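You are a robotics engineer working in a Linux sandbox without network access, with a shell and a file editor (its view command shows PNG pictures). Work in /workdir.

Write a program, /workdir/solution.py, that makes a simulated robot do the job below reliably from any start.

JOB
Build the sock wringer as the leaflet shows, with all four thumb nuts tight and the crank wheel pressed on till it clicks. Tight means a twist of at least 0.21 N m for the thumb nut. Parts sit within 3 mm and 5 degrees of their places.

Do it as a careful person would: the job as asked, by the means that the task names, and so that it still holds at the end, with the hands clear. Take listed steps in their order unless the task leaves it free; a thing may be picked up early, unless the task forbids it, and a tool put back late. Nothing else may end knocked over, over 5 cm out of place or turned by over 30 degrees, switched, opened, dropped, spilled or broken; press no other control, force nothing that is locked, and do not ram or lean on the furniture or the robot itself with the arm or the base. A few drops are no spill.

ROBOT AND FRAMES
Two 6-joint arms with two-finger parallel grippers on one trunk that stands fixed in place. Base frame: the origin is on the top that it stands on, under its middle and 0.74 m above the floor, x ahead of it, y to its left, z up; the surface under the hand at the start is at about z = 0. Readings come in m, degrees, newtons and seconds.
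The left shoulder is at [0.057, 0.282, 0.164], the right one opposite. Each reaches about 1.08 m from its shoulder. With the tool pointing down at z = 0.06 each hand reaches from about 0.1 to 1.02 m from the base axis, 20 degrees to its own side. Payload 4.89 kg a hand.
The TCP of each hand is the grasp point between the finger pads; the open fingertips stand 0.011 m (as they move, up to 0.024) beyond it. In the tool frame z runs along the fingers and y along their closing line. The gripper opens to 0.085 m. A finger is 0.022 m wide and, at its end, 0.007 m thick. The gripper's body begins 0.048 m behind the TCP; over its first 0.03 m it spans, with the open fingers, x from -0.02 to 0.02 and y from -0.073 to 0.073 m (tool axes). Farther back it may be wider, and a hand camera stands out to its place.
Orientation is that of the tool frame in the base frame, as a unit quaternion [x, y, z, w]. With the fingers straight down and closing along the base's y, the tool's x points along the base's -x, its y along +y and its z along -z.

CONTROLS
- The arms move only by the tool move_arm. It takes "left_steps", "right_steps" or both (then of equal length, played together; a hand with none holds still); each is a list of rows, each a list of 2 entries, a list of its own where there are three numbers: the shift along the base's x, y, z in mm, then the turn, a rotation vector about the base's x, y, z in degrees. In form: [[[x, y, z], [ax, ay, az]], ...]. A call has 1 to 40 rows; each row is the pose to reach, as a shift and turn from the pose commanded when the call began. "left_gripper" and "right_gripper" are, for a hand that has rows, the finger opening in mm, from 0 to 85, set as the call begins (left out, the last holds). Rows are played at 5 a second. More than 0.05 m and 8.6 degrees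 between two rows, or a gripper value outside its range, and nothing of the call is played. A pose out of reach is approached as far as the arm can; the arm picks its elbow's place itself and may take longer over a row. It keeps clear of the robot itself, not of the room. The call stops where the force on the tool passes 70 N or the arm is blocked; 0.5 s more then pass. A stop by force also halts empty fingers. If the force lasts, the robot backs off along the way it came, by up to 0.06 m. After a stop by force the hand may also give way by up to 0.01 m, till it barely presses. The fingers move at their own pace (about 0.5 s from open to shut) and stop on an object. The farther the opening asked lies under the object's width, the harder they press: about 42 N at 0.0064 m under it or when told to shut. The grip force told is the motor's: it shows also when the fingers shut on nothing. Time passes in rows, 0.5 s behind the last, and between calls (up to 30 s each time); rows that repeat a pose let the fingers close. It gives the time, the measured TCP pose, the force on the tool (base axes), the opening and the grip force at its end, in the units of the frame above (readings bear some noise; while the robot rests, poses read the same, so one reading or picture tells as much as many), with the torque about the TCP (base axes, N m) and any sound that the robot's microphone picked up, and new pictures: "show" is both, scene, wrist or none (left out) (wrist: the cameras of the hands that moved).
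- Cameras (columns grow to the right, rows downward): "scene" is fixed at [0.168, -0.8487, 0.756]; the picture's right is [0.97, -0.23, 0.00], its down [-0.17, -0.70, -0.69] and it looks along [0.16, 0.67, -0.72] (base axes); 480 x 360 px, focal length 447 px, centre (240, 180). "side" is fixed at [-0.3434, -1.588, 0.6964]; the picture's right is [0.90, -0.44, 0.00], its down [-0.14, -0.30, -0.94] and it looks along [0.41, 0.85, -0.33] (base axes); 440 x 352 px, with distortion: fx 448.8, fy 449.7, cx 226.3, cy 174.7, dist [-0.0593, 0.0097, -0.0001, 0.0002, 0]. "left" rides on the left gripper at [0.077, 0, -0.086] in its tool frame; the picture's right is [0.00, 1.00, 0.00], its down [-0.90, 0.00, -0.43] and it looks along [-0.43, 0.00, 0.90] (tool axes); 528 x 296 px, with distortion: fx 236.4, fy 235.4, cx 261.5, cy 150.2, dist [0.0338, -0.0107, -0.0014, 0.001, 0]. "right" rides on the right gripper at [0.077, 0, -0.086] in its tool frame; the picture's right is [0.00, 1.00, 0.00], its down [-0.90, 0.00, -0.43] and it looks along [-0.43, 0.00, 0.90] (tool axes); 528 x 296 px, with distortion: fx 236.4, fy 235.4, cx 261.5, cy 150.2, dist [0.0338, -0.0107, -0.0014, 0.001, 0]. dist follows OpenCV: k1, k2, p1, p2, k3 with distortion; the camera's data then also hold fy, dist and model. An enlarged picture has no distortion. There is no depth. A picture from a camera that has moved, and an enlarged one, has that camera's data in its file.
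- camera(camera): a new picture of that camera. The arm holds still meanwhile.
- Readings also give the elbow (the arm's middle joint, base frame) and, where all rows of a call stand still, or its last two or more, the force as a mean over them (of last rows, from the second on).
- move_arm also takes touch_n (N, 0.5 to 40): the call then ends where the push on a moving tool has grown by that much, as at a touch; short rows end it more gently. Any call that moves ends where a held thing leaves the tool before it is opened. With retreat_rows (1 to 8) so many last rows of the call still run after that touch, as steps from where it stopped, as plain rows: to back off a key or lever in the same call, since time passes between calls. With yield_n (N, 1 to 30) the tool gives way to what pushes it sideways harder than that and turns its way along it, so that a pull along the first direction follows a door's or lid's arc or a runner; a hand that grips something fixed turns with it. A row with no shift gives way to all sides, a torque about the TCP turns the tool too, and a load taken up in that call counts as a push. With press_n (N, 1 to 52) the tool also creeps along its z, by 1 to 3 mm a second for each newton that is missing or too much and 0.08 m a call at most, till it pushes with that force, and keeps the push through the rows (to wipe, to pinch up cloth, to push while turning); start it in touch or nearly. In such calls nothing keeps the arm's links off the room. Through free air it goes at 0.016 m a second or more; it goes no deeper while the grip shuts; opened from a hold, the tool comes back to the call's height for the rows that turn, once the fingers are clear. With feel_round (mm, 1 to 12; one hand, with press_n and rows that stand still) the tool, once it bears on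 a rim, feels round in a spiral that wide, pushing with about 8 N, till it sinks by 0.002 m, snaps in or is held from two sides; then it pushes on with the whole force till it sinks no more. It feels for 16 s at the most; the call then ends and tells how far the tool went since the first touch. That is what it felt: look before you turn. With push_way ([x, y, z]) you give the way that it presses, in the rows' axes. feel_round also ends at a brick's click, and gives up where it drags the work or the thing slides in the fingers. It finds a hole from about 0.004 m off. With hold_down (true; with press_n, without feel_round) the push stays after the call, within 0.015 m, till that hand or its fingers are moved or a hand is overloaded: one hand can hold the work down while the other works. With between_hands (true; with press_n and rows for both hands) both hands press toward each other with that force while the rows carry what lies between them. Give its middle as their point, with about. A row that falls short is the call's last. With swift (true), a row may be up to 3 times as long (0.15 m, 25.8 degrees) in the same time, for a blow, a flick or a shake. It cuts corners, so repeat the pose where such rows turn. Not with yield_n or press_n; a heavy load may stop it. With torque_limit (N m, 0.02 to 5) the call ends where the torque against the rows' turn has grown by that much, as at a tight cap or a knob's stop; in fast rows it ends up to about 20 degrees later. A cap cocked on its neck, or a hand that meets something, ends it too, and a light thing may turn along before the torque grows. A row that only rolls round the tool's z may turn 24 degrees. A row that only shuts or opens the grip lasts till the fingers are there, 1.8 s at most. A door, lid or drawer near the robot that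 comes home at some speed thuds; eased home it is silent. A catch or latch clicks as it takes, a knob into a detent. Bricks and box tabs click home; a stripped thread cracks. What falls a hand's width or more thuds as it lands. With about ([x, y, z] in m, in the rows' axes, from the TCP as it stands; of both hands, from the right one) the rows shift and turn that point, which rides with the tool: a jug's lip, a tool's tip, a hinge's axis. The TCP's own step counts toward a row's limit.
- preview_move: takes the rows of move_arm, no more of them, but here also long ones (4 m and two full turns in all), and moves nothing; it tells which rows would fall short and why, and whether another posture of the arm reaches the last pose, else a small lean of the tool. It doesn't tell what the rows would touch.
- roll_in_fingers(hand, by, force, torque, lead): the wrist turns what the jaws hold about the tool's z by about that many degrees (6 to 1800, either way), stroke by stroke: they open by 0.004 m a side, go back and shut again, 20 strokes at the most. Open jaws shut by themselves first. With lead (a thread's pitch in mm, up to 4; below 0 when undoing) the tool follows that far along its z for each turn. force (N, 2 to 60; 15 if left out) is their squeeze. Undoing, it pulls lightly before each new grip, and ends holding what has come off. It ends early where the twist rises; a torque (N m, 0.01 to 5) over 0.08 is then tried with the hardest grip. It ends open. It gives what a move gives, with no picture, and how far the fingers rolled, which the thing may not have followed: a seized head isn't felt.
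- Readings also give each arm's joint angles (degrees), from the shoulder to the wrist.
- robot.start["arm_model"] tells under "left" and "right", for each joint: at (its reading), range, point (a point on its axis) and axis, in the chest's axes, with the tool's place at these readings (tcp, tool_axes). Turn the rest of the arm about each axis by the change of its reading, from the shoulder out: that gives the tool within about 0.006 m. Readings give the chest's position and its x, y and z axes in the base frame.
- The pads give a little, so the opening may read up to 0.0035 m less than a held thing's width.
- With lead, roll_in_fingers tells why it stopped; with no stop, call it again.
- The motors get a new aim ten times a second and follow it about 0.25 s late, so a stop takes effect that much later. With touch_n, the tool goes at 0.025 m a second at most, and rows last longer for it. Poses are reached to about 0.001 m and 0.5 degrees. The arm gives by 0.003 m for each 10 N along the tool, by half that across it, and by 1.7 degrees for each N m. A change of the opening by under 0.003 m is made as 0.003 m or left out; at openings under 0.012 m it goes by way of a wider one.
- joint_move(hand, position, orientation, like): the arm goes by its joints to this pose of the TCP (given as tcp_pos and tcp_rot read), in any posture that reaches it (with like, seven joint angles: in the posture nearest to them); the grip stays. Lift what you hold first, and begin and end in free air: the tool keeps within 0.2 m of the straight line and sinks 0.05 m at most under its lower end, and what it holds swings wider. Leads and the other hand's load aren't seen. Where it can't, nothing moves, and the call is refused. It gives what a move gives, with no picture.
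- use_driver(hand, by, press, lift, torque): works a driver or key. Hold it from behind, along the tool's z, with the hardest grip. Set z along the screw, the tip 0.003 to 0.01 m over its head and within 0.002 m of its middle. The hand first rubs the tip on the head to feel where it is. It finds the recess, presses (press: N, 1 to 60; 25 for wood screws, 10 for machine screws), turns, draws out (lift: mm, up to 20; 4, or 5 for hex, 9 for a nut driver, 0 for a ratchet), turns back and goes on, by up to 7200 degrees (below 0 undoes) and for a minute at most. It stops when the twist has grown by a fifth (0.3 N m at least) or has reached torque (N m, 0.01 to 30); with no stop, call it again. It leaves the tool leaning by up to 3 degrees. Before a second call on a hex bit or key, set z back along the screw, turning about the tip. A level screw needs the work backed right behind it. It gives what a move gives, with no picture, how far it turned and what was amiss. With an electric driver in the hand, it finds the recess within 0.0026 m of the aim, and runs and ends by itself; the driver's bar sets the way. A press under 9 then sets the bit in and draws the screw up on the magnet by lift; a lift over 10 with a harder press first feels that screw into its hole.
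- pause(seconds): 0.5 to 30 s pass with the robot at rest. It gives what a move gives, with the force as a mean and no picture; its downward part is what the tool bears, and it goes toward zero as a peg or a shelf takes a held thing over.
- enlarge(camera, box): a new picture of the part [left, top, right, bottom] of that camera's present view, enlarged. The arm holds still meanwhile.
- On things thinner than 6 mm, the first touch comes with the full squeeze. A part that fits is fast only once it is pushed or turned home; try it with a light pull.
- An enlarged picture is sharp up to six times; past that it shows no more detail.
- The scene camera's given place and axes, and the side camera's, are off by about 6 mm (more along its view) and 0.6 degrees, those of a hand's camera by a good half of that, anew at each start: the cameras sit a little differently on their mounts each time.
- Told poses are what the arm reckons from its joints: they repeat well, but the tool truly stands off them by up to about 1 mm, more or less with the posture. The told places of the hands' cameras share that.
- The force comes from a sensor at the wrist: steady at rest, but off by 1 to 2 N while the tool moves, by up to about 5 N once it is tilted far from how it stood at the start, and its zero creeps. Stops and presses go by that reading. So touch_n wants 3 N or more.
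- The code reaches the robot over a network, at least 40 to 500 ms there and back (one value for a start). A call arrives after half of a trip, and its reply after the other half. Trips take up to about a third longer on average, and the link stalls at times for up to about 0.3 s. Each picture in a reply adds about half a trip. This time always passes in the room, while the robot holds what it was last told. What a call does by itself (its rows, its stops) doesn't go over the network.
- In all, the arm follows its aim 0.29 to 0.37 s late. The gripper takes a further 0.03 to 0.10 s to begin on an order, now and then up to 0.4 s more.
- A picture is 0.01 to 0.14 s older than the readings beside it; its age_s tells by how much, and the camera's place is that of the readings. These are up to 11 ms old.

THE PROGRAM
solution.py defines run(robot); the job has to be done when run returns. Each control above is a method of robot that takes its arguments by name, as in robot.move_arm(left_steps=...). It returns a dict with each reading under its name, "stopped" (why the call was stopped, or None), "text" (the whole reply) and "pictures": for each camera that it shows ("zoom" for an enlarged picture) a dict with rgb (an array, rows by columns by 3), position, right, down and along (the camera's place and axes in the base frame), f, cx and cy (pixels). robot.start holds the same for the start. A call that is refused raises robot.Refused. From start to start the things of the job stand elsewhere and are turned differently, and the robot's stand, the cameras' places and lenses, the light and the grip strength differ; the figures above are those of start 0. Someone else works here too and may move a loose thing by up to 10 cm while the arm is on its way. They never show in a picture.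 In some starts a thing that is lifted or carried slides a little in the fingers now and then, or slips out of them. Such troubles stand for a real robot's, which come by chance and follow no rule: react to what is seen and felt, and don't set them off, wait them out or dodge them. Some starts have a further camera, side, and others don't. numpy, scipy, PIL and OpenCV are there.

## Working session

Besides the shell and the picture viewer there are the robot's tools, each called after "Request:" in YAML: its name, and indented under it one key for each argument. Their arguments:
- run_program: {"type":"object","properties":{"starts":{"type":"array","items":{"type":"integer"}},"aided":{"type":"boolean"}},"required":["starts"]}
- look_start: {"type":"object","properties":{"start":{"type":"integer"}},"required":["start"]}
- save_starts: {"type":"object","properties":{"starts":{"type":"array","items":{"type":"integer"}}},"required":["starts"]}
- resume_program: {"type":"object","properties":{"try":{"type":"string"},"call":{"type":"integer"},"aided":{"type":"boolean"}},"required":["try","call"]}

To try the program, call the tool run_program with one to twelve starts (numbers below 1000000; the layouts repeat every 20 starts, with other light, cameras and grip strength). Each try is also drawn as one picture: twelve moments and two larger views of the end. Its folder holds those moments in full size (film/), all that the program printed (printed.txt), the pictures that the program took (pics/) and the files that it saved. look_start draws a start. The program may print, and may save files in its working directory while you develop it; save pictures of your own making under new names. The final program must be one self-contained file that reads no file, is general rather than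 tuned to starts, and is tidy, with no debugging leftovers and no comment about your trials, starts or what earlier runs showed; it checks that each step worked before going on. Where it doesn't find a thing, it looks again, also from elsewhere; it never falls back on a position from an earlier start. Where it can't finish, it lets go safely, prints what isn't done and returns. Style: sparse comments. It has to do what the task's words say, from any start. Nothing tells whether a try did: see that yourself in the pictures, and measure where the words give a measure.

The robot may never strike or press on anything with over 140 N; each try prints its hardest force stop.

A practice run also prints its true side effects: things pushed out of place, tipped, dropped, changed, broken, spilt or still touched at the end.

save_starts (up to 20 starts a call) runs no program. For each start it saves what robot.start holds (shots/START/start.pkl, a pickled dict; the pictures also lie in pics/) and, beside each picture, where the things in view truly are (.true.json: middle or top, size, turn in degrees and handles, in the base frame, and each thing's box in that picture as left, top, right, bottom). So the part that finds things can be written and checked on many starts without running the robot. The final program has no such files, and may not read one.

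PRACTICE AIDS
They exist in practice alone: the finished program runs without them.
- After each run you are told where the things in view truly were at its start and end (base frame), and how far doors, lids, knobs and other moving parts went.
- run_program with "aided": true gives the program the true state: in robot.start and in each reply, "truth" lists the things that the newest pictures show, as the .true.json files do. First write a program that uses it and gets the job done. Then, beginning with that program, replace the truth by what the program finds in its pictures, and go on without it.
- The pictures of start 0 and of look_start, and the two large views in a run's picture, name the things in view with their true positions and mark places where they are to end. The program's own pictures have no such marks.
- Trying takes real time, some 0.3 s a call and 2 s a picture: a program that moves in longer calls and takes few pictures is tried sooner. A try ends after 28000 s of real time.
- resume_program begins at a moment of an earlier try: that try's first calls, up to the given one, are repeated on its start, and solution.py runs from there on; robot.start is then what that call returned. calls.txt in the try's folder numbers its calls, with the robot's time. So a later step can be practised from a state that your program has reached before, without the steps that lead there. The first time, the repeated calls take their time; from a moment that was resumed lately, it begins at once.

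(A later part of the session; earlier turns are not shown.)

```bash
cd /workdir; cat src/c_fit.py src/d_find.py
```

```text
# ---------------------------------------------------------------- pictures and model fitting

FINE = np.float32(256)  # blurred pictures are kept in this many steps to a grey level


def stitch(tiles):
    """One picture, with its focal length and centre, from enlargements taken from the same place."""
    f = min(tile["f"] for tile in tiles)
    maps = [np.array([[1, 0, 0.5 - t["cx"]], [0, 1, 0.5 - t["cy"]]]) * f / t["f"] for t in tiles]
    if len(tiles) == 1:
        return np.asarray(tiles[0]["rgb"]), f, -maps[0][:, 2]
    height, width = tiles[0]["rgb"].shape[:2]
    low = np.ceil(np.min([m[:, 2] for m in maps], 0))
    size = tuple(int(n) for n in np.max([m @ (width, height, 1) for m in maps], 0) - low)
    ramps = [np.minimum(np.arange(n), np.arange(n)[::-1]) + 0.01 for n in (height, width)]
    feather = np.minimum(np.minimum.outer(*ramps), 30).astype(np.float32)
    total, weight = 0, 0
    for tile, m in zip(tiles, maps):
        m[:, 2] -= low
        share = cv2.warpAffine(feather, m, size)[..., None] + 1e-6
        total = total + share * cv2.warpAffine(tile["rgb"], m, size, borderMode=cv2.BORDER_REPLICATE)
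        weight = weight + share
    return np.uint8(total / weight + 0.5), f, -low


def camera_pose(picture):
    return frame(np.array(picture["down"], float), picture["along"], picture["position"])


class View:
    """An undistorted picture with its camera; `covers` lists the (shape, pose) of the hand in it."""

    def __init__(self, tiles, mount, covers=()):
        self.rgb, self.f, self.centre = stitch(tiles)
        self.pose, self.mount = camera_pose(tiles[0]) @ mount, mount
        self.covers = list(covers)
        self.blurs = {}

    def tints(self):
        """Log red/green, log blue/green and log brightness against the picture's grey, and how far glare may pale them."""
        image = self.blurred(1) / FINE
        logs = np.log(image + 6)
        tints = np.dstack([logs[..., 0] - logs[..., 1], logs[..., 2] - logs[..., 1], logs[..., 1]])
        some = tints[::5, ::5].reshape(-1, 3)
        grey = some[(np.abs(some[:, :2]) < 0.2).all(1)]
        glare = np.clip((image.max(-1) - 212) / 55, 0, 0.55)
        return np.dstack([tints - np.median(grey if len(grey) > 50 else some, axis=0), glare])

    @property
    def eye(self):
        return self.pose[:3, 3]

    def local(self, points):
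        return (points - self.eye) @ self.pose[:3, :3]

    def pixels(self, local):
        return self.centre + self.f * local[..., :2] / np.maximum(local[..., 2:], 1e-3)

    def project(self, points):
        return self.pixels(self.local(points))

    def ground(self, pixels, height):
        rays = np.column_stack([(pixels - self.centre) / self.f, np.ones(len(pixels))]) @ self.pose[:3, :3].T
        return self.eye + rays * ((height - self.eye[2]) / np.minimum(rays[:, 2], -1e-3))[:, None]

    def inside(self, pixels, margin=2):
        size = np.array(self.rgb.shape[1::-1])
        return ((pixels > margin) & (pixels < size - 1 - margin)).all(-1)

    def blurred(self, sigma):
        level = max(0, round(2 * np.log2(max(sigma, 0.7) / 0.7)))
        if level not in self.blurs:
            self.blurs[level] = cv2.GaussianBlur(np.uint16(self.rgb * FINE), (0, 0), 0.7 * 2 ** (level / 2))
        return self.blurs[level]

    def unhidden(self, points, others):
        keep = np.ones(len(points), bool)
        if not len(points):
            return keep
        middle = points.mean(0)
        size = np.linalg.norm(points - middle, axis=1).max()
        sight = self.eye - middle
        for shape, T in [*others, *self.covers]:
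            along = np.clip((T[:3, 3] - middle) @ sight / (sight @ sight), 0, 1)
            if np.linalg.norm(middle + along * sight - T[:3, 3]) < size + shape.reach:
                back = inv(T)
                keep &= ~shape.hides(apply(back, points), apply(back, self.eye), 0.4 * MM)
        return keep

    def edges(self, shape, T):
        """The edge points of a shape that face the camera: own frame, pixel, normal in the picture, weight."""
        own, tangents, weights = shape.edges(apply(inv(T), self.eye))
        points = apply(T, own)
        local = self.local(points)
        pixels = self.pixels(local)
        along = self.project(points + tangents @ T[:3, :3].T * MM) - pixels
        keep = (local[:, 2] > 0.02) & (np.linalg.norm(along, axis=1) > 0.15 * self.f * MM / np.abs(local[:, 2]))
        return own[keep], pixels[keep], unit(along[keep, ::-1] * (1, -1)), weights[keep]

    def outline(self, shape, T, others=()):
        """Those edge points that lie in the picture and behind nothing."""
        found = self.edges(shape, T)
        keep = self.inside(found[1])
        keep[keep] = self.unhidden(apply(T, found[0][keep]), others)
        return [part[keep] for part in found]

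    def faces(self, shape, T):
        """Points on the faces of a shape that look towards the camera."""
        sight = unit(apply(inv(T), self.eye) - shape.skin)
        return apply(T, shape.skin[np.sum(sight * shape.skin_normals, 1) > 0.35])


def sample(image, pixels):
    flat = pixels.reshape(len(pixels), -1, 2).astype(np.float32)
    values = cv2.remap(image, flat[..., 0], flat[..., 1], cv2.INTER_LINEAR, borderMode=cv2.BORDER_REPLICATE)
    return values.reshape(pixels.shape[:-1] + image.shape[2:])


def find_edges(view, pixels, normals, reach):
    """For each point the offset along its normal to the likeliest edge, and that edge's strength (0..1)."""
    step = max(0.6, reach / 7)
    count = max(3, int(np.ceil(reach / step))) + 2
    offsets = np.arange(-count, count + 1) * step
    tangents = normals[:, ::-1] * (1, -1)
    grid = (pixels[:, None, None] + offsets[None, :, None, None] * normals[:, None, None]
            + np.array([-1, 0, 1])[None, None, :, None] * max(1.5, step) * tangents[:, None, None])
    values = sample(view.blurred(0.8 * step), grid) / FINE
    profile = values.mean(2)
    slope = np.linalg.norm(profile[:, 2:] - profile[:, :-2], axis=-1) / max(1.0, 1.6 * min(step, 1.0))
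    across = np.linalg.norm(values[:, 1:-1, 2] - values[:, 1:-1, 0], axis=-1) * step / max(1.5, step)
    floor = 2.0 + 0.035 * profile[:, 1:-1].mean(-1)
    strength = slope ** 2 / (slope ** 2 + floor ** 2 + 2 * across ** 2)
    before, here, after = slope[:, :-2], slope[:, 1:-1], slope[:, 2:]
    peaks = (here >= before) & (here > after)
    nearness = np.exp(-0.5 * (offsets[2:-2] / max(0.8 * reach, 1.5)) ** 2)
    merit = peaks * strength[:, 1:-1] * (here + 1) ** 0.3 * nearness
    rows, best = np.arange(len(pixels)), merit.argmax(1)
    a, b, c = before[rows, best], here[rows, best], after[rows, best]
    fine = np.clip(0.5 * (a - c) / np.minimum(a - 2 * b + c, -1e-6), -0.5, 0.5)
    return offsets[2:-2][best] + fine * step, strength[:, 1:-1][rows, best] * peaks[rows, best]


def match(view, shape, T, others, reach):
    """Pairs the shape's edge points with edges of the picture, at most `reach` metres off."""
    own, pixels, normals, weights = view.outline(shape, T, others)
    if len(own) < 4:
        return None
    scale = view.f / np.median(view.local(apply(T, own))[:, 2])
    offsets, strength = find_edges(view, pixels, normals, reach * scale)
    return dict(view=view, own=own, normals=normals, goal=np.sum(pixels * normals, 1) + offsets,
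                strength=strength, weights=weights, scale=scale)


def misfit(m, T):
    """Residuals (m) of a match, with their slopes for a nudge of the shape."""
    view = m["view"]
    points = apply(T, m["own"])
    local = view.local(points)
    residuals = (np.sum(view.pixels(local) * m["normals"], 1) - m["goal"]) / m["scale"]
    g = np.column_stack([m["normals"], -np.sum(m["normals"] * local[:, :2], 1) / local[:, 2]])
    g = g * view.f / local[:, 2:] / m["scale"] @ view.pose[:3, :3].T
    return residuals, np.hstack([g, np.cross(points - T[:3, 3], g)])


def trust(m, residuals, reach):
    spread = max(0.35 * reach, 0.7 / m["scale"])
    noise = 0.1 * MM + 0.6 / m["scale"]
    shared = min(1.0, 30 / len(residuals))
    return shared * m["weights"] * m["strength"] / (1 + (residuals / spread) ** 2) ** 2 / noise ** 2


@dataclass
class Fit:
    pose: np.ndarray
    support: float = 0.0
    count: int = 0
    colour: float = 0.0

    @property
    def score(self):
        return self.support + 0.6 * self.colour


def stiffness(shifts, turns, axes=None):
    """A prior's weights from its spreads (mm, degrees) along the given axes."""
    spread = np.r_[np.broadcast_to(shifts, 3) * MM, np.radians(np.broadcast_to(turns, 3))]
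    basis = np.kron(np.eye(2), np.eye(3) if axes is None else axes[:3, :3])
    return basis @ np.diag(spread ** -2.0) @ basis.T


LOOSE = stiffness(3, 8)
FLAT = stiffness((5, 5, 0.03), (0.01, 0.01, 5))


def fit(shape, start, views, others=(), reaches=(3, 2, 1.2, 0.7, 0.5), prior=LOOSE):
    """Draws the shape's pose to the edges in the views, from coarse to fine."""
    T = start
    for reach in np.array(reaches) * MM:
        matches = [m for m in (match(v, shape, T, others, reach) for v in views) if m]
        for _ in range(3):
            H, b = prior.copy(), prior @ np.r_[T[:3, 3] - start[:3, 3], rotvec(T @ inv(start))]
            for m in matches:
                residuals, J = misfit(m, T)
                weighted = J.T * trust(m, residuals, reach)
                H += weighted @ J
                b += weighted @ residuals
            T = nudged(T, -np.linalg.solve(H, b))
    return judge(shape, T, views, others)


def judge(shape, T, views, others=()):
    """The share of the shape's visible edges that the pictures bear out."""
    good = total = count = 0
    for view in views:
        m = match(view, shape, T, others, 0.8 * MM)
        if m:
            residuals = misfit(m, T)[0]
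            slack = 0.25 * MM + 0.5 / m["scale"]
            good += np.sum(m["weights"] * m["strength"] * np.exp(-0.5 * (residuals / slack) ** 2))
            total += m["weights"].sum()
            count += len(residuals)
    return Fit(T, good / max(total, 8.0), count)
# ---------------------------------------------------------------- finding things

def likeness(kind, tints):
    middle, spread = np.float32(kind.tint)
    hue, off = middle * np.float32((1, 1, 0)), tints[..., :3] - middle
    pale = np.clip(-(off @ hue) / (hue @ hue + 0.01), 0, tints[..., 3])[..., None] * hue
    return np.exp(-0.7 * np.sum(((off + pale) / (spread - np.abs(pale) / 3)) ** 2, -1) ** 2)


def resting(shape, R, x, y, ground):
    return placed(R, (x, y, ground - (shape.cloud @ R[2, :3]).min()))


def edge_field(view, shrink):
    """Each pixel's edge strength, as a complex number that points at twice the edge's angle."""
    image = cv2.resize(view.rgb, None, fx=shrink, fy=shrink, interpolation=cv2.INTER_AREA)
    image = cv2.GaussianBlur(image.astype(np.float32), (0, 0), 0.8)
    slopes = cv2.Sobel(image, -1, 1, 0) / 4 + 1j * cv2.Sobel(image, -1, 0, 1) / 4
    edges = np.sum(slopes ** 2, -1)
    return (edges / (np.abs(edges) + (4 + 0.09 * image.mean(-1)) ** 2)).astype(np.complex64)


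def search(kind, view, region, ground, others):
    """Slides the kind's outline over a region (low and high corner); gives (score, pose) of the peaks."""
    shape, pad = kind.shape, 250
    grain = max(1.4 * MM, shape.reach / 35)
    middle = np.r_[np.mean(region, 0), 0]
    shrink = min(1.0, max(view.eye[2], view.local(middle)[2] * (np.ptp(region, axis=0).max() < 0.3)) / view.f / grain)
    edges = edge_field(view, shrink)
    tints = cv2.resize(view.tints, edges.shape[::-1], interpolation=cv2.INTER_AREA)
    colours = np.pad(likeness(kind, tints), pad)
    edges = np.pad(edges, pad)
    height, width = edges.shape
    step = 15 if shape.reach < 0.04 else 5
    rests = [[resting(shape, turn(EZ, yaw) @ turn(axis, tilt), 0, 0, 0) for yaw in np.arange(0, span, step) - span // 2]
             for axis, tilt, span in kind.rests]
    cell = min(44 * grain, 0.15)
    cells = [np.linspace(a, b, int(np.ceil((b - a) / cell)) * 2 + 1)[1::2] for a, b in zip(*region)]
    found = []
    for x, y in itertools.product(*cells):
        spot = np.array([x, y, ground(x, y)])
        top = spot + rests[0][0][:3, 3]
        corners = view.project(top + np.array([(1, 1, 0), (1, -1, 0), (-1, 1, 0), (-1, -1, 0)]) * cell / 2)
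        if view.local(top)[2] < 0.05 or angle(view.eye - top, EZ) > 58 or not view.inside(corners, -20).any():
            continue
        low, high = (np.clip(f(corners, 0) * shrink, -30, (width - 2 * pad + 30, height - 2 * pad + 30)).astype(int) + pad
                     for f in (np.min, np.max))
        if ndimage.uniform_filter(colours[low[1]:high[1] + 1, low[0]:high[0] + 1], 5).max() < 0.3:
            continue
        u, v = np.meshgrid(np.arange(low[0], high[0] + 1), np.arange(low[1], high[1] + 1))
        places = (v * width + u).ravel()[:, None]
        for turns in rests:
            scores = []
            for rest in turns:
                T = moved(rest, spot)
                centre = view.project(T[:3, 3])
                _, pixels, normals, weights = view.edges(shape, T)
                skip = len(pixels) // 70 + 1
                offsets = np.rint((pixels[::skip] - centre) * shrink).astype(int) @ (1, width)
                pattern = weights[::skip] * (normals[::skip] @ (1, -1j)) ** 2 / max(weights[::skip].sum(), 1)
                score = (edges.take(places + offsets, mode="clip") @ pattern.astype(np.complex64)).real
                faces = view.faces(shape, T)
                offsets = np.rint((view.project(faces[::len(faces) // 25 + 1]) - centre) * shrink).astype(int) @ (1, width)
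                scores.append(score + 0.6 * colours.take(places + offsets, mode="clip").sum(1) / max(len(offsets), 1))
            best = np.max(scores, 0).reshape(u.shape)
            for i in np.flatnonzero((best == ndimage.maximum_filter(best, 7)) & (best > 0.45)):
                rest = turns[np.argmax(np.array(scores)[:, i])]
                pixel = (np.array([[u.flat[i], v.flat[i]]]) - pad + 0.5) / shrink - 0.5
                at = view.ground(pixel, spot[2] + rest[2, 3])[0]
                at = view.ground(pixel, ground(*at[:2]) + rest[2, 3])[0]
                if view.unhidden(at[None] + (0, 0, 0.01), others)[0]:
                    found.append((best.flat[i], placed(rest, at)))
    return found


def rate(kind, fitted, views, others):
    """Adds to a fit how much of the thing's faces has the kind's colour."""
    shares = []
    for view in views:
        faces = view.faces(kind.shape, fitted.pose)
        faces = faces[view.inside(view.project(faces))]
        faces = faces[view.unhidden(faces, others)]
        if len(faces):
            shares.append(likeness(kind, sample(view.tints, view.project(faces)[None])[0]))
    fitted.colour = float(np.concatenate(shares).mean()) if shares else 0.0
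    return fitted


def showing(views, T, shape):
    """The views that show a thing. Two cameras never quite agree, so only the better placed one counts."""
    at = T[:3, 3]
    views = [v for v in views if v.local(at)[2] > 0.03 and v.inside(v.project(at), -0.5 * v.f * shape.reach / v.local(at)[2])]
    best = min(views, key=lambda v: angle(v.eye - at, EZ) + 60 * (not v.inside(v.project(at), 10)), default=None)
    return [v for v in views if v.mount is best.mount]


def spun(T, views):
    """The crank's pose, turned about its axis till its handle lies where the views show wood."""
    turns = [T @ turn(EZ, a) for a in range(0, 360, 6)]
    handles = np.array([apply(U, [(0.018, 0, z) for z in (0.01, 0.015, 0.02, 0.025)]) for U in turns])
    wood = sum(likeness(KINDS["block"], sample(v.tints, v.project(handles))).sum(1) for v in views)
    return turns[np.argmax(ndimage.gaussian_filter1d(wood, 1.5, mode="wrap"))] if views else T


def faced(name, T, views, others):
    """A flat part's pose with the right side to the views: the top has dark grooves, the underside is blank."""
    length, width = FACES[name]
    front = T if (views[-1].eye - T[:3, 3]) @ T[:3, 2] > 0 else T @ OVER
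    rows = [[(x, y, 5) for y in np.arange(-width, width + 0.1, 0.5)] for x in np.linspace(-length, length, 24)]
    points, grooves = apply(front, np.array(rows) * MM), []
    for view in views:
        seen = view.inside(view.project(points)) & view.unhidden(points.reshape(-1, 3), others).reshape(len(rows), -1)
        if seen.all(1).sum() > 7 and angle(view.eye - T[:3, 3], front[:3, 2]) < 60:
            grey = sample(view.blurred(1), view.project(points[seen.all(1)])).mean(-1) + 1
            filled = ndimage.grey_closing(np.pad(grey, ((0, 0), (17, 17))), (1, 17))[:, 17:-17]
            grooves.append(np.median((1 - grey / filled).max(1)))
    if not grooves:
        return T
    return front if max(grooves) > 0.055 else front @ OVER


def refine(kind, T, views, others, thorough=False):
    """The best fit near a rough pose; a thorough one also starts from tilted and turned poses."""
    shape, views = kind.shape, showing(views, T, kind.shape)
    coarse = max(1.0, shape.reach / 0.06)
    reaches = (4 * coarse, 2.5 * coarse, 1.5, 1, 0.6)
    if any(kind is KINDS[name] for name in FIXTURES):
        return rate(kind, fit(shape, T, views, others, (7 * coarse, *reaches), FLAT), views, others)
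    if kind is KINDS["crank"]:
        T = spun(fit(shape, spun(T, views), views, others, reaches).pose, views)
    best = rate(kind, fit(shape, T, views, others, reaches), views, others)
    if thorough:
        lean = 10 if shape.reach > 0.04 else 20
        starts = [moved(T, z * EZ) for z in (-0.004, 0.004)] + [T @ turn(axis, s * lean) for s in (-1, 1) for axis in np.eye(3)]
        for start in starts + [None] * (kind.flip is not None):
            start = best.pose @ kind.flip if start is None else start
            other = rate(kind, fit(shape, start, views, others, reaches), views, others)
            best = other if other.score > best.score + 0.01 else best
    return best


def overlap(shape, T, other, U):
    """Whether two things would share their room."""
    if distance(T, U) > shape.reach + other.reach:
        return False
    if shape.reach > other.reach:
        shape, T, other, U = other, U, shape, T
    return other.depth(apply(inv(U) @ T, 0.65 * shape.cloud[::2])).min() < 0


def detect(name, views, region, ground, others, count):
    """Up to `count` things of a kind in a region, the surest first."""
    kind = KINDS[name]
    hints = sorted((hint for v in views for hint in search(kind, v, region, ground, others)), key=lambda h: -h[0])
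    solid = [o for o in others if name in BOARDS or all(o[0] is not SHAPES[b] for b in BOARDS)]
    tried, fits = [], []
    for _, T in hints:
        if len(tried) >= 5 * count + (15 if name in BOARDS else 5):
            break
        near = [U for U in tried if distance(T, U) < 0.5 * kind.shape.reach]
        if len(near) >= 4 or any(angle(T[:3, 2], U[:3, 2]) < 20 and (kind.round or abs(T[:3, 0] @ U[:3, 0]) > 0.95)
                                 and distance(T, U) < 0.006 for U in near):
            continue
        if not any(overlap(kind.shape, T, *other) for other in solid):
            tried.append(T)
            fits.append(refine(kind, T, views, others))
    chosen = []
    for f in sorted(fits, key=lambda f: -f.support * f.count ** 0.5 if name in FIXTURES else -f.score):
        known = solid + [(kind.shape, g.pose) for g in chosen]
        if len(chosen) < count and not any(overlap(kind.shape, f.pose, *other) for other in known):
            chosen.append(f if f.support > 0.5 else refine(kind, f.pose, views, others, thorough=True))
    return chosen


class Evidence:
    """What a view shows of a kind of thing at one grain, for rating many poses at once."""

    def __init__(self, kind, view, middle, grain, others):
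        self.view, self.shrink = view, min(1.0, np.linalg.norm(view.eye - middle) / view.f / grain)
        edges = edge_field(view, self.shrink)
        colours = likeness(kind, cv2.resize(view.tints, edges.shape[::-1], interpolation=cv2.INTER_AREA))
        self.edges, self.colours = np.pad(edges, 1), np.pad(colours, 1)
        depths = np.full(self.colours.shape, np.inf)
        for shape, T in others:
            local = view.local(apply(T, shape.cloud))
            np.minimum.at(depths.ravel(), self.index(local), local[:, 2] * (shape is not kind.shape))
        self.depths = ndimage.minimum_filter(depths, 2 + (grain < 3 * MM))
        self.depths[[0, -1]] = self.depths[:, [0, -1]] = 0

    def index(self, local):
        height, width = self.colours.shape
        pixels = ((self.view.pixels(local) + 0.5) * self.shrink + 1).astype(int)
        return np.clip(pixels[..., 1], 0, height - 1) * width + np.clip(pixels[..., 0], 0, width - 1)

    def read(self, image, local, unseen):
        """The image at points of the camera's frame; `unseen` where a known thing is in front."""
        index = self.index(local)
        return np.where(local[..., 2] < self.depths.take(index), image.take(index), unseen)

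    def rate(self, shape, R, at):
        rows, lines, skin = (a[::len(a) // n + 1] for a, n in ((shape.rows, 50), (shape.outlines, 12), (shape.skin, 24)))
        density = len(shape.outlines) / max(len(lines), 1) * len(rows) / len(shape.rows)
        sight = unit(np.einsum("nji,nj->ni", R, self.view.eye - at))
        aside = lines[:, 3:4] * unit(np.cross(EZ, sight))[:, None]
        fixed = np.broadcast_to(rows[:, :3], (len(R), len(rows), 3))
        own = np.concatenate([fixed, lines[:, :3] + aside, lines[:, :3] - aside], 1)
        seen = np.maximum(sight @ rows[:, 6:9].T, sight @ rows[:, 9:12].T) > 0.06
        broadside = np.linalg.norm(sight[:, :2], axis=1)[:, None]
        weights = np.hstack([seen * rows[:, 12], density * broadside * np.tile(lines[:, 5], 2)])
        to_camera, origin = R.swapaxes(1, 2) @ self.view.pose[:3, :3], self.view.local(at)[:, None]
        local = own @ to_camera + origin
        run = np.vstack([rows[:, 3:6], np.tile(EZ, (2 * len(lines), 1))]) @ to_camera
        run = (run[..., :2] - local[..., :2] * run[..., 2:] / local[..., 2:]) @ (1, 1j)
        agreement = -(self.read(self.edges, local, 0) * run.conj() ** 2).real / np.maximum(np.abs(run), 0.3) ** 2
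        colour = self.read(self.colours, 0.8 * skin @ to_camera + origin, 0.2).mean(1)
        return (weights * agreement).sum(1) / weights.sum(1) + 0.6 * colour


def buried(shape, R, at, others):
    """For many poses, the share of a thing that would lie inside the table or other things."""
    core = 0.75 * shape.cloud[::len(shape.cloud) // 14] @ R.swapaxes(1, 2) + at[:, None]
    inside = core[..., 2] < 0
    for other, U in others:
        near = other.depth(apply(inv(U), at)) < shape.reach
        inside[near] |= other.depth(apply(inv(U), core[near])) < -2 * MM
    return inside.mean(1)


def sunk(shape, T, others):
    """How deep a thing would reach into the table or other things."""
    cloud = apply(T, shape.cloud[::3])
    near = [other.depth(apply(inv(U), cloud)).min() for other, U in others if distance(T, U) < shape.reach + other.reach]
    return -min([cloud[:, 2].min(), *near])


def locate(kind, views, box, others):
    """The best fit of a thing that may lie anyhow within a box: many random poses, each bettered by small trials."""
    shape, random = kind.shape, np.random.default_rng(0)
    coarse, middle = np.clip(shape.reach / 10, 2.5 * MM, 6 * MM), np.mean(box, 0)
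    levels = [[Evidence(kind, view, middle, grain, others) for view in views] for grain in (coarse, coarse / 2)]

    def rating(level, R, at):
        return np.mean([evidence.rate(shape, R, at) for evidence in level], 0) - buried(shape, R, at, others)

    at = random.uniform(*box, (400000, 3))
    colours = np.array([e.read(e.colours, e.view.local(at), np.nan) for e in levels[0]])
    odds = (np.nansum(colours, 0) / (np.isfinite(colours).sum(0) + 0.3)) ** 4 + 1e-9
    at = at[random.choice(len(at), 40000, p=odds / odds.sum())]
    turns = Rotation.from_rotvec(np.outer(random.uniform(0, 2 * np.pi, len(at)), EZ))
    rests = np.array([turn(axis, degrees)[:3, :3] for axis, degrees, _ in kind.rests])
    R = turns.as_matrix() @ rests[random.integers(len(rests), size=len(at))]
    R[::2] = Rotation.from_quat(random.normal(size=(len(at) // 2, 4))).as_matrix()
    scores = np.concatenate([rating(levels[0], *part) for part in zip(np.split(R, 20), np.split(at, 20))])
    radii = np.array([np.linalg.norm(np.delete(shape.cloud, k, 1), axis=1).max() for k in range(3)])
    for level, count, step in ((levels[0], 500, coarse), (levels[1], 80, coarse / 2)):
        order = np.argsort(-scores)
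        cells = np.column_stack([at[order] // (3 * step), np.rint(1.4 * R[order, :, 2] * np.sign(R[order, 2, 2:]))])
        keep = order[np.sort(np.unique(cells, axis=0, return_index=True)[1])[:count]]
        R, at, each = R[keep], at[keep], np.arange(len(keep))
        for spread in step * np.geomspace(1.2, 0.3, 12):
            trials = random.normal(size=(len(keep), 12, 6)) * spread * (np.arange(12) > 0)[:, None]
            trials[:, 10:, 5] *= radii[2] / spread
            turns = Rotation.from_rotvec(trials[..., 3:].reshape(-1, 3) / radii).as_matrix()
            R, at = np.repeat(R, 12, 0) @ turns, np.repeat(at, 12, 0) + trials[..., :3].reshape(-1, 3)
            scores = rating(level, R, at)
            best = 12 * each + scores.reshape(-1, 12).argmax(1)
            R, at, scores = R[best], at[best], scores[best]
    starts = [T for T in (pose(R[i], at[i]) for i in np.argsort(-scores)) if sunk(shape, T, others) < 10 * MM]
    fits = sorted((refine(kind, T, views, others) for T in starts[:10]), key=lambda f: -f.score)
    fits = [refine(kind, f.pose, views, others, thorough=True) for f in fits[:3]]
    clear = [f for f in fits if sunk(shape, f.pose, others) < min(8 * MM, 0.5 * shape.reach)]
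    return max(clear, key=lambda f: f.score, default=Fit(np.eye(4)))
```

```bash
cd /workdir; cat src/f_plan.py
```

```text
# ---------------------------------------------------------------- planning

@dataclass(eq=False)
class Thing:
    name: str
    pose: np.ndarray
    seat: np.ndarray = None
    setbacks: list = field(default_factory=list)

    @property
    def shape(self):
        return SHAPES[self.name]

    @property
    def loose(self):
        return self.seat is None and self.name not in FIXTURES

    def corners(self, margin=0.0):
        box = itertools.product(*zip(self.shape.low - margin, self.shape.high + margin))
        return apply(self.pose, list(box))


class Obstacles:
    """Gaps to the table and to the things on it."""

    def __init__(self, things):
        slabs = [t for t in things if t.name == "leaflet" or t.name in BOARDS]
        self.slabs = [(t.shape, inv(t.pose), 0.006 * (t.name == "leaflet")) for t in slabs]
        self.cloud = np.vstack([[(0, 0, -1)]] + [apply(t.pose, t.shape.cloud) for t in things if t not in slabs])
        self.tree = cKDTree(self.cloud)

    def gap(self, shape, T, limit=0.02):
        cloud = apply(T, shape.cloud)
        gap = min(limit, cloud[:, 2].min())
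        for slab, back, margin in self.slabs:
            if margin or gap + BOARD * MM > cloud[:, 2].min():
                gap = min(gap, slab.depth(apply(back, cloud)).min() - margin)
        near = self.cloud[self.cloud[:, 2] > cloud[:, 2].min() - limit]
        near = apply(inv(T), near)
        near = near[((near > shape.low - limit) & (near < shape.high + limit)).all(1)]
        return min(gap, shape.depth(near).min()) if len(near) else gap

    def clear_of(self, links):
        """Whether the arm, from the elbow to the wrist, keeps off everything."""
        links = links[3:7]
        t = np.linspace(0, 1, 7)[:, None, None]
        points = links[:, :3] * (1 - t) + links[:, 3:6] * t
        gap = np.minimum(self.tree.query(points, distance_upper_bound=0.1)[0], points[..., 2])
        for slab, back, _ in self.slabs:
            gap = np.minimum(gap, slab.depth(apply(back, points)))
        return (gap - links[:, 6]).min() > 0.015


@dataclass(eq=False)
class Grasp:
    """The tool's pose in the part's frame. Only a firm grasp is used to fit the part."""
    pose: np.ndarray
    width: float
    cost: float
    firm: bool


def grasp_family(centre, closing, width, approach, tilts, depths, cost, firm=False):
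    """Grasps whose fingertips reach past `centre` by one of the depths (mm), the first preferred."""
    for degrees, (rank, depth), flip in itertools.product(tilts, enumerate(depths), (1, -1)):
        z = turn(closing, degrees)[:3, :3] @ approach
        at = np.array(centre) * MM + z * (depth * MM - fingertip(width * MM))
        yield Grasp(frame(flip * closing, z, at), width * MM, cost + 0.25 * rank, firm)


@functools.cache
def grasps(name):
    around = range(0, 360, 15)
    radial = [turn(EZ, a)[:3, 1] for a in np.arange(0, 180, 3.75 if "roller" in name else 15)]
    if name == "block":
        families = [((0, 0, 18.5), EY, 18, -EZ, [0], (20, 13, 10), 0, True), ((0, 0, 0), EX, 80, -EZ, around, (6, 1, -2), 1)]
        families += [((x, 0, 0), closing, width, -np.cross(EX, closing), around, (6, 1, -2), 0.6 + abs(x) / 50)
                     for x in (0, -22, 22) for closing, width in ((EY, 18), (EZ, 37))]
    elif name == "plate":
        families = [((0, 0, 0), EY, 18, -EZ, (0, 180), (3, 1), 0, True), ((0, 0, 0), EX, 80, -EZ, (0, 180), (3, 1), 0.2, True),
                    ((0, 0, 0), EX, 80, -EZ, around, (2, -2, -5), 1), ((0, 0, 0), EZ, 10, EY, around, (5, 1), 1)]
        families += [((x, 0, 0), EY, 18, -EZ, around, (2.5, -1), 1) for x in (-25, 25)]
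    elif name == "spring":
        families = [((0, 0, 0), closing, 18, -EZ, around, (5, 1), 0, True) for closing in radial]
        families += [((0, 0, 0), closing, 18, -EZ, around, (-1.5, -3), 0.6) for closing in radial]
        families += [((0, 0, 0), EZ, 16, EX, around, (5, 1), 1)]
    elif name == "nut":
        families = [((0, 0, 2.5), closing, 27.6, -EZ, around, (6, 2.5), 0, True) for closing in radial]
        families += [((0, 0, 2.5), closing, 27.6, -EZ, range(30, 345, 15), (-0.5, -3.5), 0.7) for closing in radial]
        families += [((0, 0, 0), EZ, 15, EX, around, (3,), 1)]
    elif name == "crank":
        families = [((0, 0, 0), closing, 54, -EZ, around, (8, 4), 0, True) for closing in radial]
    elif name == "tray":
        families = [((x, 0, 0), EY, 56, -face * EZ, (0, -15, 15), (3, 1, -0.5), abs(x) / 40, face > 0)
                    for x in (0, -20, 20, -40, 40) for face in (1, -1)]
        families += [((end * 40, 0, 3.5 - 11 * np.sin(np.radians(slant))), EY, 56, EZ, [-end * slant], (0, -4), 1)
                     for end in (-1, 1) for slant in (55, 60, 65)]
    elif name == "bridge":
        families = [((x, 0, 17), EY, 16, -EZ, (0, -15, 15), (10, 7), abs(x) / 30, True) for x in (0, -20, 20)]
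        families += [((x, 0, 0), EY, 22, EZ, (0, -15, 15), (6, 3), abs(x) / 30) for x in (0, -20, 20)]
        families += [((x, side * 28, 0), EX, 18, EZ, side * np.arange(45, 150, 5), (6, 1), 1)
                     for x in (-STUD_X, STUD_X) for side in (-1, 1)]
    else:
        tilts = [side + lean for side in (0, 180) for lean in (0, 12, -12, 24, -24)]
        families = [((0, 0, 0), closing, 36, np.cross(closing, EZ), tilts, (10, 6), 0, True) for closing in radial]
    return [grasp for family in families for grasp in grasp_family(*family)]


def levelled(name, T):
    """The same pose, with a round part turned about its axis till its y is level."""
    if not KINDS[name].round:
        return T
    axis = T[:3, 2]
    return frame(np.cross(EZ, axis) if abs(axis[2]) < 0.998 else EY, axis, T[:3, 3])


@functools.cache
def likenesses(name):
    """The turns that leave a part looking the same."""
    step = 7.5 if "roller" in name else 15 if KINDS[name].round else 360 if name == "crank" else 180
    spins = [turn(EZ, a) for a in np.arange(0, 360, step)]
    flips = (0, 180) if name in ("plate", "spring", "lower roller") else (0,)
    return [spin @ turn(EX, flip) for spin in spins for flip in flips]


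@dataclass
class Target:
    """Where a part is put: it comes in along `way`, from `rise` metres before. A seat is in the base's frame.
    The tool leans by `lean` degrees at most, and `onward` weighs the cost of the move that has to follow.
    A flat part that is stood on a slant tips over into `landing`."""
    pose: np.ndarray
    way: np.ndarray
    rise: float
    seat: np.ndarray = None
    cost: float = 0.0
    lean: float = 50.0
    onward: float = 0.0
    landing: np.ndarray = None

    @property
    def final(self):
        return self.seat is not None


@dataclass
class Move:
    arm: Arm
    grasp: Grasp
    opening: float
    lift: float
    target: Target
    drop: float
    release: float
    cost: float


HOVER, LIFT, ABOVE, PRESS_OPENING = 0.1, 0.025, (STUD_TOP + 12) * MM, 0.032


def crowding(gap):
    return 0.3 * max(0.0, 4 - gap / MM) ** 1.5 if gap > 0.9 * MM else np.inf


def openings(width):
    return [(min(85, round(width / MM) + extra), cost) for extra, cost in ((12, 0), (6, 0.5))][:1 + (width < 0.075)]


def remembered(method):
    """Keeps a planner's results; poses count as equal when they are within rounding."""
    @functools.wraps(method)
    def lookup(self, *arguments):
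        key = method.__name__, *[(a.round(5) + 0.0).tobytes() if isinstance(a, np.ndarray) else a for a in arguments]
        if key not in self.memory:
            self.memory[key] = method(self, *arguments)
        return self.memory[key]
    return lookup


class Planner:
    """Finds how one part gets to its targets, if need be by way of a free spot and a new grasp."""

    def __init__(self, arms, part, things, goals):
        self.arms, self.part, self.goals = arms, part, goals
        self.obstacles = Obstacles([t for t in things if t is not part])
        self.base = next(t for t in things if t.name == "base")
        self.memory = {}

    @remembered
    def lift(self, start):
        """How far the part goes straight up at first: from the base, till it is over the studs."""
        cloud = apply(inv(self.base.pose) @ start, self.part.shape.cloud)
        inside = (np.abs(cloud[:, :2]) < self.base.shape.high[:2] - 0.008).all(1).any()
        return max(LIFT, inside * (ABOVE - cloud[:, 2].min()))

    @remembered
    def reach(self, arm, T):
        """The cost of an arm's posture at a tool pose."""
        q = arm.joints(T)
        alike = [U for U in arm.failed if distance(T, U) < 0.015 and angle(T[:3, 2], U[:3, 2]) < 3]
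        if q is None or any(twist(T, U) < 3 for U in alike):
            return np.inf
        links = arm.links(q)
        cramp = max(0.0, -body_gap(links))
        if cramp > 0.028 or not self.obstacles.clear_of(links):
            return np.inf
        yielding = next((min(i, 1) for i, park in enumerate(PARKS) if clear_of_arm(links, arm.other.links(park))), np.inf)
        strain = 0.02 * max(0, abs(q[5]) - 155) + 0.01 * max(0, q[2] - 140) + 0.01 * max(0, q[0] - 55)
        return strain + 0.001 * abs(q[5]) + 70 * cramp + 0.5 * yielding + len(alike)

    @remembered
    def sweep(self, T, opening, way, length):
        """The hand's least gap as it backs away from a pose against `way`."""
        gap = 1.0
        for back in np.linspace(0, length, int(length / 0.018) + 1 + (length > 0)):
            gap = min(gap, self.obstacles.gap(hand_shape(opening), moved(T, -back * way), 0.005))
            if gap < 0:
                break
        return gap

    @remembered
    def fits_part(self, grasp_pose, opening):
        return hand_shape(opening).depth(apply(inv(grasp_pose), self.part.shape.cloud)).min() > 1.2 * MM

    @remembered
    def picking(self, arm, T, grasp, lift):
        """Cost and opening for taking the part at a tool pose."""
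        cost = self.reach(arm, T)
        if cost < np.inf:
            cost += self.reach(arm, T @ shift(z=-HOVER)) + self.reach(arm, moved(T, lift * EZ))
        best = np.inf, 0
        if cost < np.inf:
            for opening, extra in openings(grasp.width):
                if extra + cost < best[0] and self.fits_part(grasp.pose, opening):
                    gap = self.sweep(T, opening, T[:3, 2], HOVER)
                    if gap > 0:
                        gap = min(gap, self.sweep(T, round(grasp.width / MM), -EZ, lift * (tilt(T) > 5)))
                    best = min(best, (cost + extra + crowding(gap + MM * (gap > 0.9 * MM)), opening))
        return best[0], best[1] * MM

    def putting(self, arm, T, width, target):
        """Cost, height of letting go and opening for putting the part down at a tool pose."""
        best = np.inf, 0, 0
        for drop in (0, 0.004, 0.007, 0.01) if target.final and self.part.name == "plate" else (0,):
            U = moved(T, -drop * target.way)
            cost = 80 * drop + self.reach(arm, U)
            if cost < best[0]:
                cost += self.reach(arm, moved(T, -target.rise * target.way)) + self.reach(arm, U @ shift(z=-HOVER))
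            if cost < best[0]:
                gap = self.sweep(U, round(width / MM), target.way, target.rise)
                for opening, extra in openings(width) if gap > 0 else ():
                    least = min(gap, self.sweep(U, opening, U[:3, 2], 0.06))
                    best = min(best, (cost + 0.3 * extra + crowding(least + MM * (least > 0.9 * MM)), drop, opening))
        return best[0], best[1], best[2] * MM

    def pressing(self):
        """Cost and arm for the crank, its tool poses for pressing on the face and for holding the rim, and the other hand's."""
        options, way = [], -self.part.pose[:3, 2]
        for arm, roll, slant, flip in itertools.product(self.arms, (0, -20, 20), (30, 45, 60, 72), (0, 180)):
            centre = self.part.pose @ turn(EZ, roll) @ turn(EY, -slant) @ frame(EY, -EZ)
            press = moved(centre @ shift(x=-0.01, z=-fingertip(PRESS_OPENING)) @ turn(EZ, flip), -0.006 * way)
            grasp = centre @ shift(z=0.006 - fingertip(0.054)) @ turn(EZ, flip)
            cost = sum(self.reach(arm, T) for T in (press, moved(grasp, 0.01 * way), press @ shift(z=-HOVER)))
            if cost < np.inf:
                cost += crowding(self.sweep(grasp, 68, grasp[:3, 2], HOVER)) + abs(roll) / 40 + abs(slant - 50) / 50
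                options.append((cost + twist(press, arm.pose) / 400, arm, press, grasp))
        for cost, arm, press, grasp in sorted(options, key=lambda option: option[0]):
            hold = self.steadying(arm, grasp)
            if hold is not None and cost < np.inf:
                return cost, arm, press, grasp, hold
        return np.inf, None, None, None, None

    def steadying(self, arm, T):
        """A tool pose in which the other hand holds the wringer by its handle while this one works at T."""
        working = [arm.links(arm.joints(U)) for U in (T, T @ shift(z=-HOVER))]
        options = []
        for x, flip, lean in itertools.product((-30, 0, 30), (1, -1), (0, -15, 15)):
            U = self.base.pose @ shift(x * MM, 0, (HANDLE_FOOT + 2) * MM) @ turn(EY, lean) @ frame(flip * EY, -EZ)
            poses = [U @ shift(z=-fingertip(0.016) - back) for back in (0, 0.06)]
            cost = sum(self.reach(arm.other, V) for V in poses) + abs(lean) / 10
            if cost < np.inf:
                room = min(gaps(arm.other.links(arm.other.joints(V))[2:], links).min() for V in poses for links in working)
                if room > 0.05:
                    options.append((cost - 10 * min(room, 0.1) + abs(x) / 100, poses[0]))
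        return min(options, key=lambda option: option[0], default=(0, None))[1]

    def transfer(self, start, targets):
        """The cheapest move from a pose to one of the targets."""
        options = [g for g in grasps(self.part.name) if tilt(start @ g.pose) < 62]
        if not options or not targets:
            return None
        heights = np.array([t.pose[2, :3] for t in targets]) @ np.array([g.pose[:3, 2] for g in options]).T
        leans = np.degrees(np.arccos(np.clip(-heights, -1, 1)))
        first = np.array([tilt(start @ g.pose) for g in options])
        bounds = ((leans / 45) ** 2 + 0.01 * leans + (first / 45) ** 2 + 0.01 * first
                  + [g.cost for g in options] + np.array([[t.cost] for t in targets]))
        bounds[leans > np.array([[t.lean] for t in targets])] = np.inf
        bounds[np.outer([t.final for t in targets], [not g.firm for g in options])] = np.inf
        best, least, lift = None, np.inf, self.lift(start)
        for index in np.argsort(bounds, axis=None, kind="stable"):
            i, j = np.unravel_index(index, bounds.shape)
            if bounds[i, j] >= 0.85 * least - 0.2:
                break
            target, grasp = targets[i], options[j]
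            for arm in self.arms:
                cost, opening = self.picking(arm, start @ grasp.pose, grasp, lift)
                cost += bounds[i, j] + 0.001 * twist(start, target.pose) + 1.5 * self.part.setbacks.count(arm)
                cost += 5 * max(0.0, 0.02 - arm.side * start[1, 3])
                cost += 5 * max(0.0, -0.1 - arm.side * target.pose[1, 3]) + arm.dazzled * (20 if target.final else 5)
                if cost < least and target.onward:
                    cost += target.onward * self.onward(levelled(self.part.name, target.pose))
                if cost < least:
                    extra, drop, release = self.putting(arm, target.pose @ grasp.pose, grasp.width, target)
                    if cost + extra < least:
                        best, least = Move(arm, grasp, opening, lift, target, drop, release, cost + extra), cost + extra
        return best

    @remembered
    def onward(self, start):
        move = self.transfer(start, self.goals)
        return move.cost if move else np.inf


def route(arm, start, goal, other, opening, obstacles, tries):
    """Tool poses of a clear way between two sets of joint angles, the other arm's links standing as given.
    Besides the plain ways it tries so many random detours, and lets those pass closer to the other arm."""
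    hand = hand_shape(round((arm.opening if opening is None else opening) / MM))

    def gap(T):
        return min(obstacles.gap(hand, T), obstacles.gap(arm.held.shape, T @ arm.hold) if arm.held else 1)

    def leg(a, b):
        path = []
        for t in np.linspace(0, 1, int(np.abs((b - a) / (3, 3, 3, 4, 4, 7)).max()) + 2)[1:]:
            q = a + t * (b - a)
            links, T = arm.links(q), arm.tool(q)
            near_start = np.abs(q - start).max() < 8
            if gap(T) < margin or not (near_start or body_gap(links) > cramp and clear_of_arm(links, other, room)
                                       and obstacles.clear_of(links)):
                return None
            path.append(T)
        return path

    def raised(q, height):
        T = arm.tool(q)
        up = arm.joints(placed(T, (*T[:2, 3], max(T[2, 3], height))))
        return q if up is None else up

    if gap(arm.tool(goal)) < MM:
        return None
    margin = min(0.017, gap(arm.tool(start)) - 2 * MM, 0.8 * gap(arm.tool(goal)))
    cramp = min(0.0, body_gap(arm.links(start)), body_gap(arm.links(goal))) - MM
    room, random = 0.025 if tries else 0.04, np.random.default_rng(0)
    ways = [[]] + [[raised(start, z), raised(goal, z)] for z in (0.19, 0.24, 0.3, 0.38)]
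    for z, swing in itertools.product((0, 0.25), (15, 40, -20)):
        over = np.array([swing, -5, 105, 100, 90, (start[5] + goal[5]) / 2])
        ways.append([raised(start, z), over, raised(goal, z)])
    for share in np.linspace(0.1, 1, tries):
        detours = [arm.joints(arm.tool(q + share * random.normal(size=6) * (30, 25, 25, 25, 15, 25))) for q in (start, goal)]
        ways.append([q for q in detours if q is not None])
    for way in ways:
        stops, path = [start, *way, goal], []
        for a, b in zip(stops, stops[1:]):
            part = leg(a, b)
            if part is None:
                break
            path += part
        else:
            return path
    return None
```

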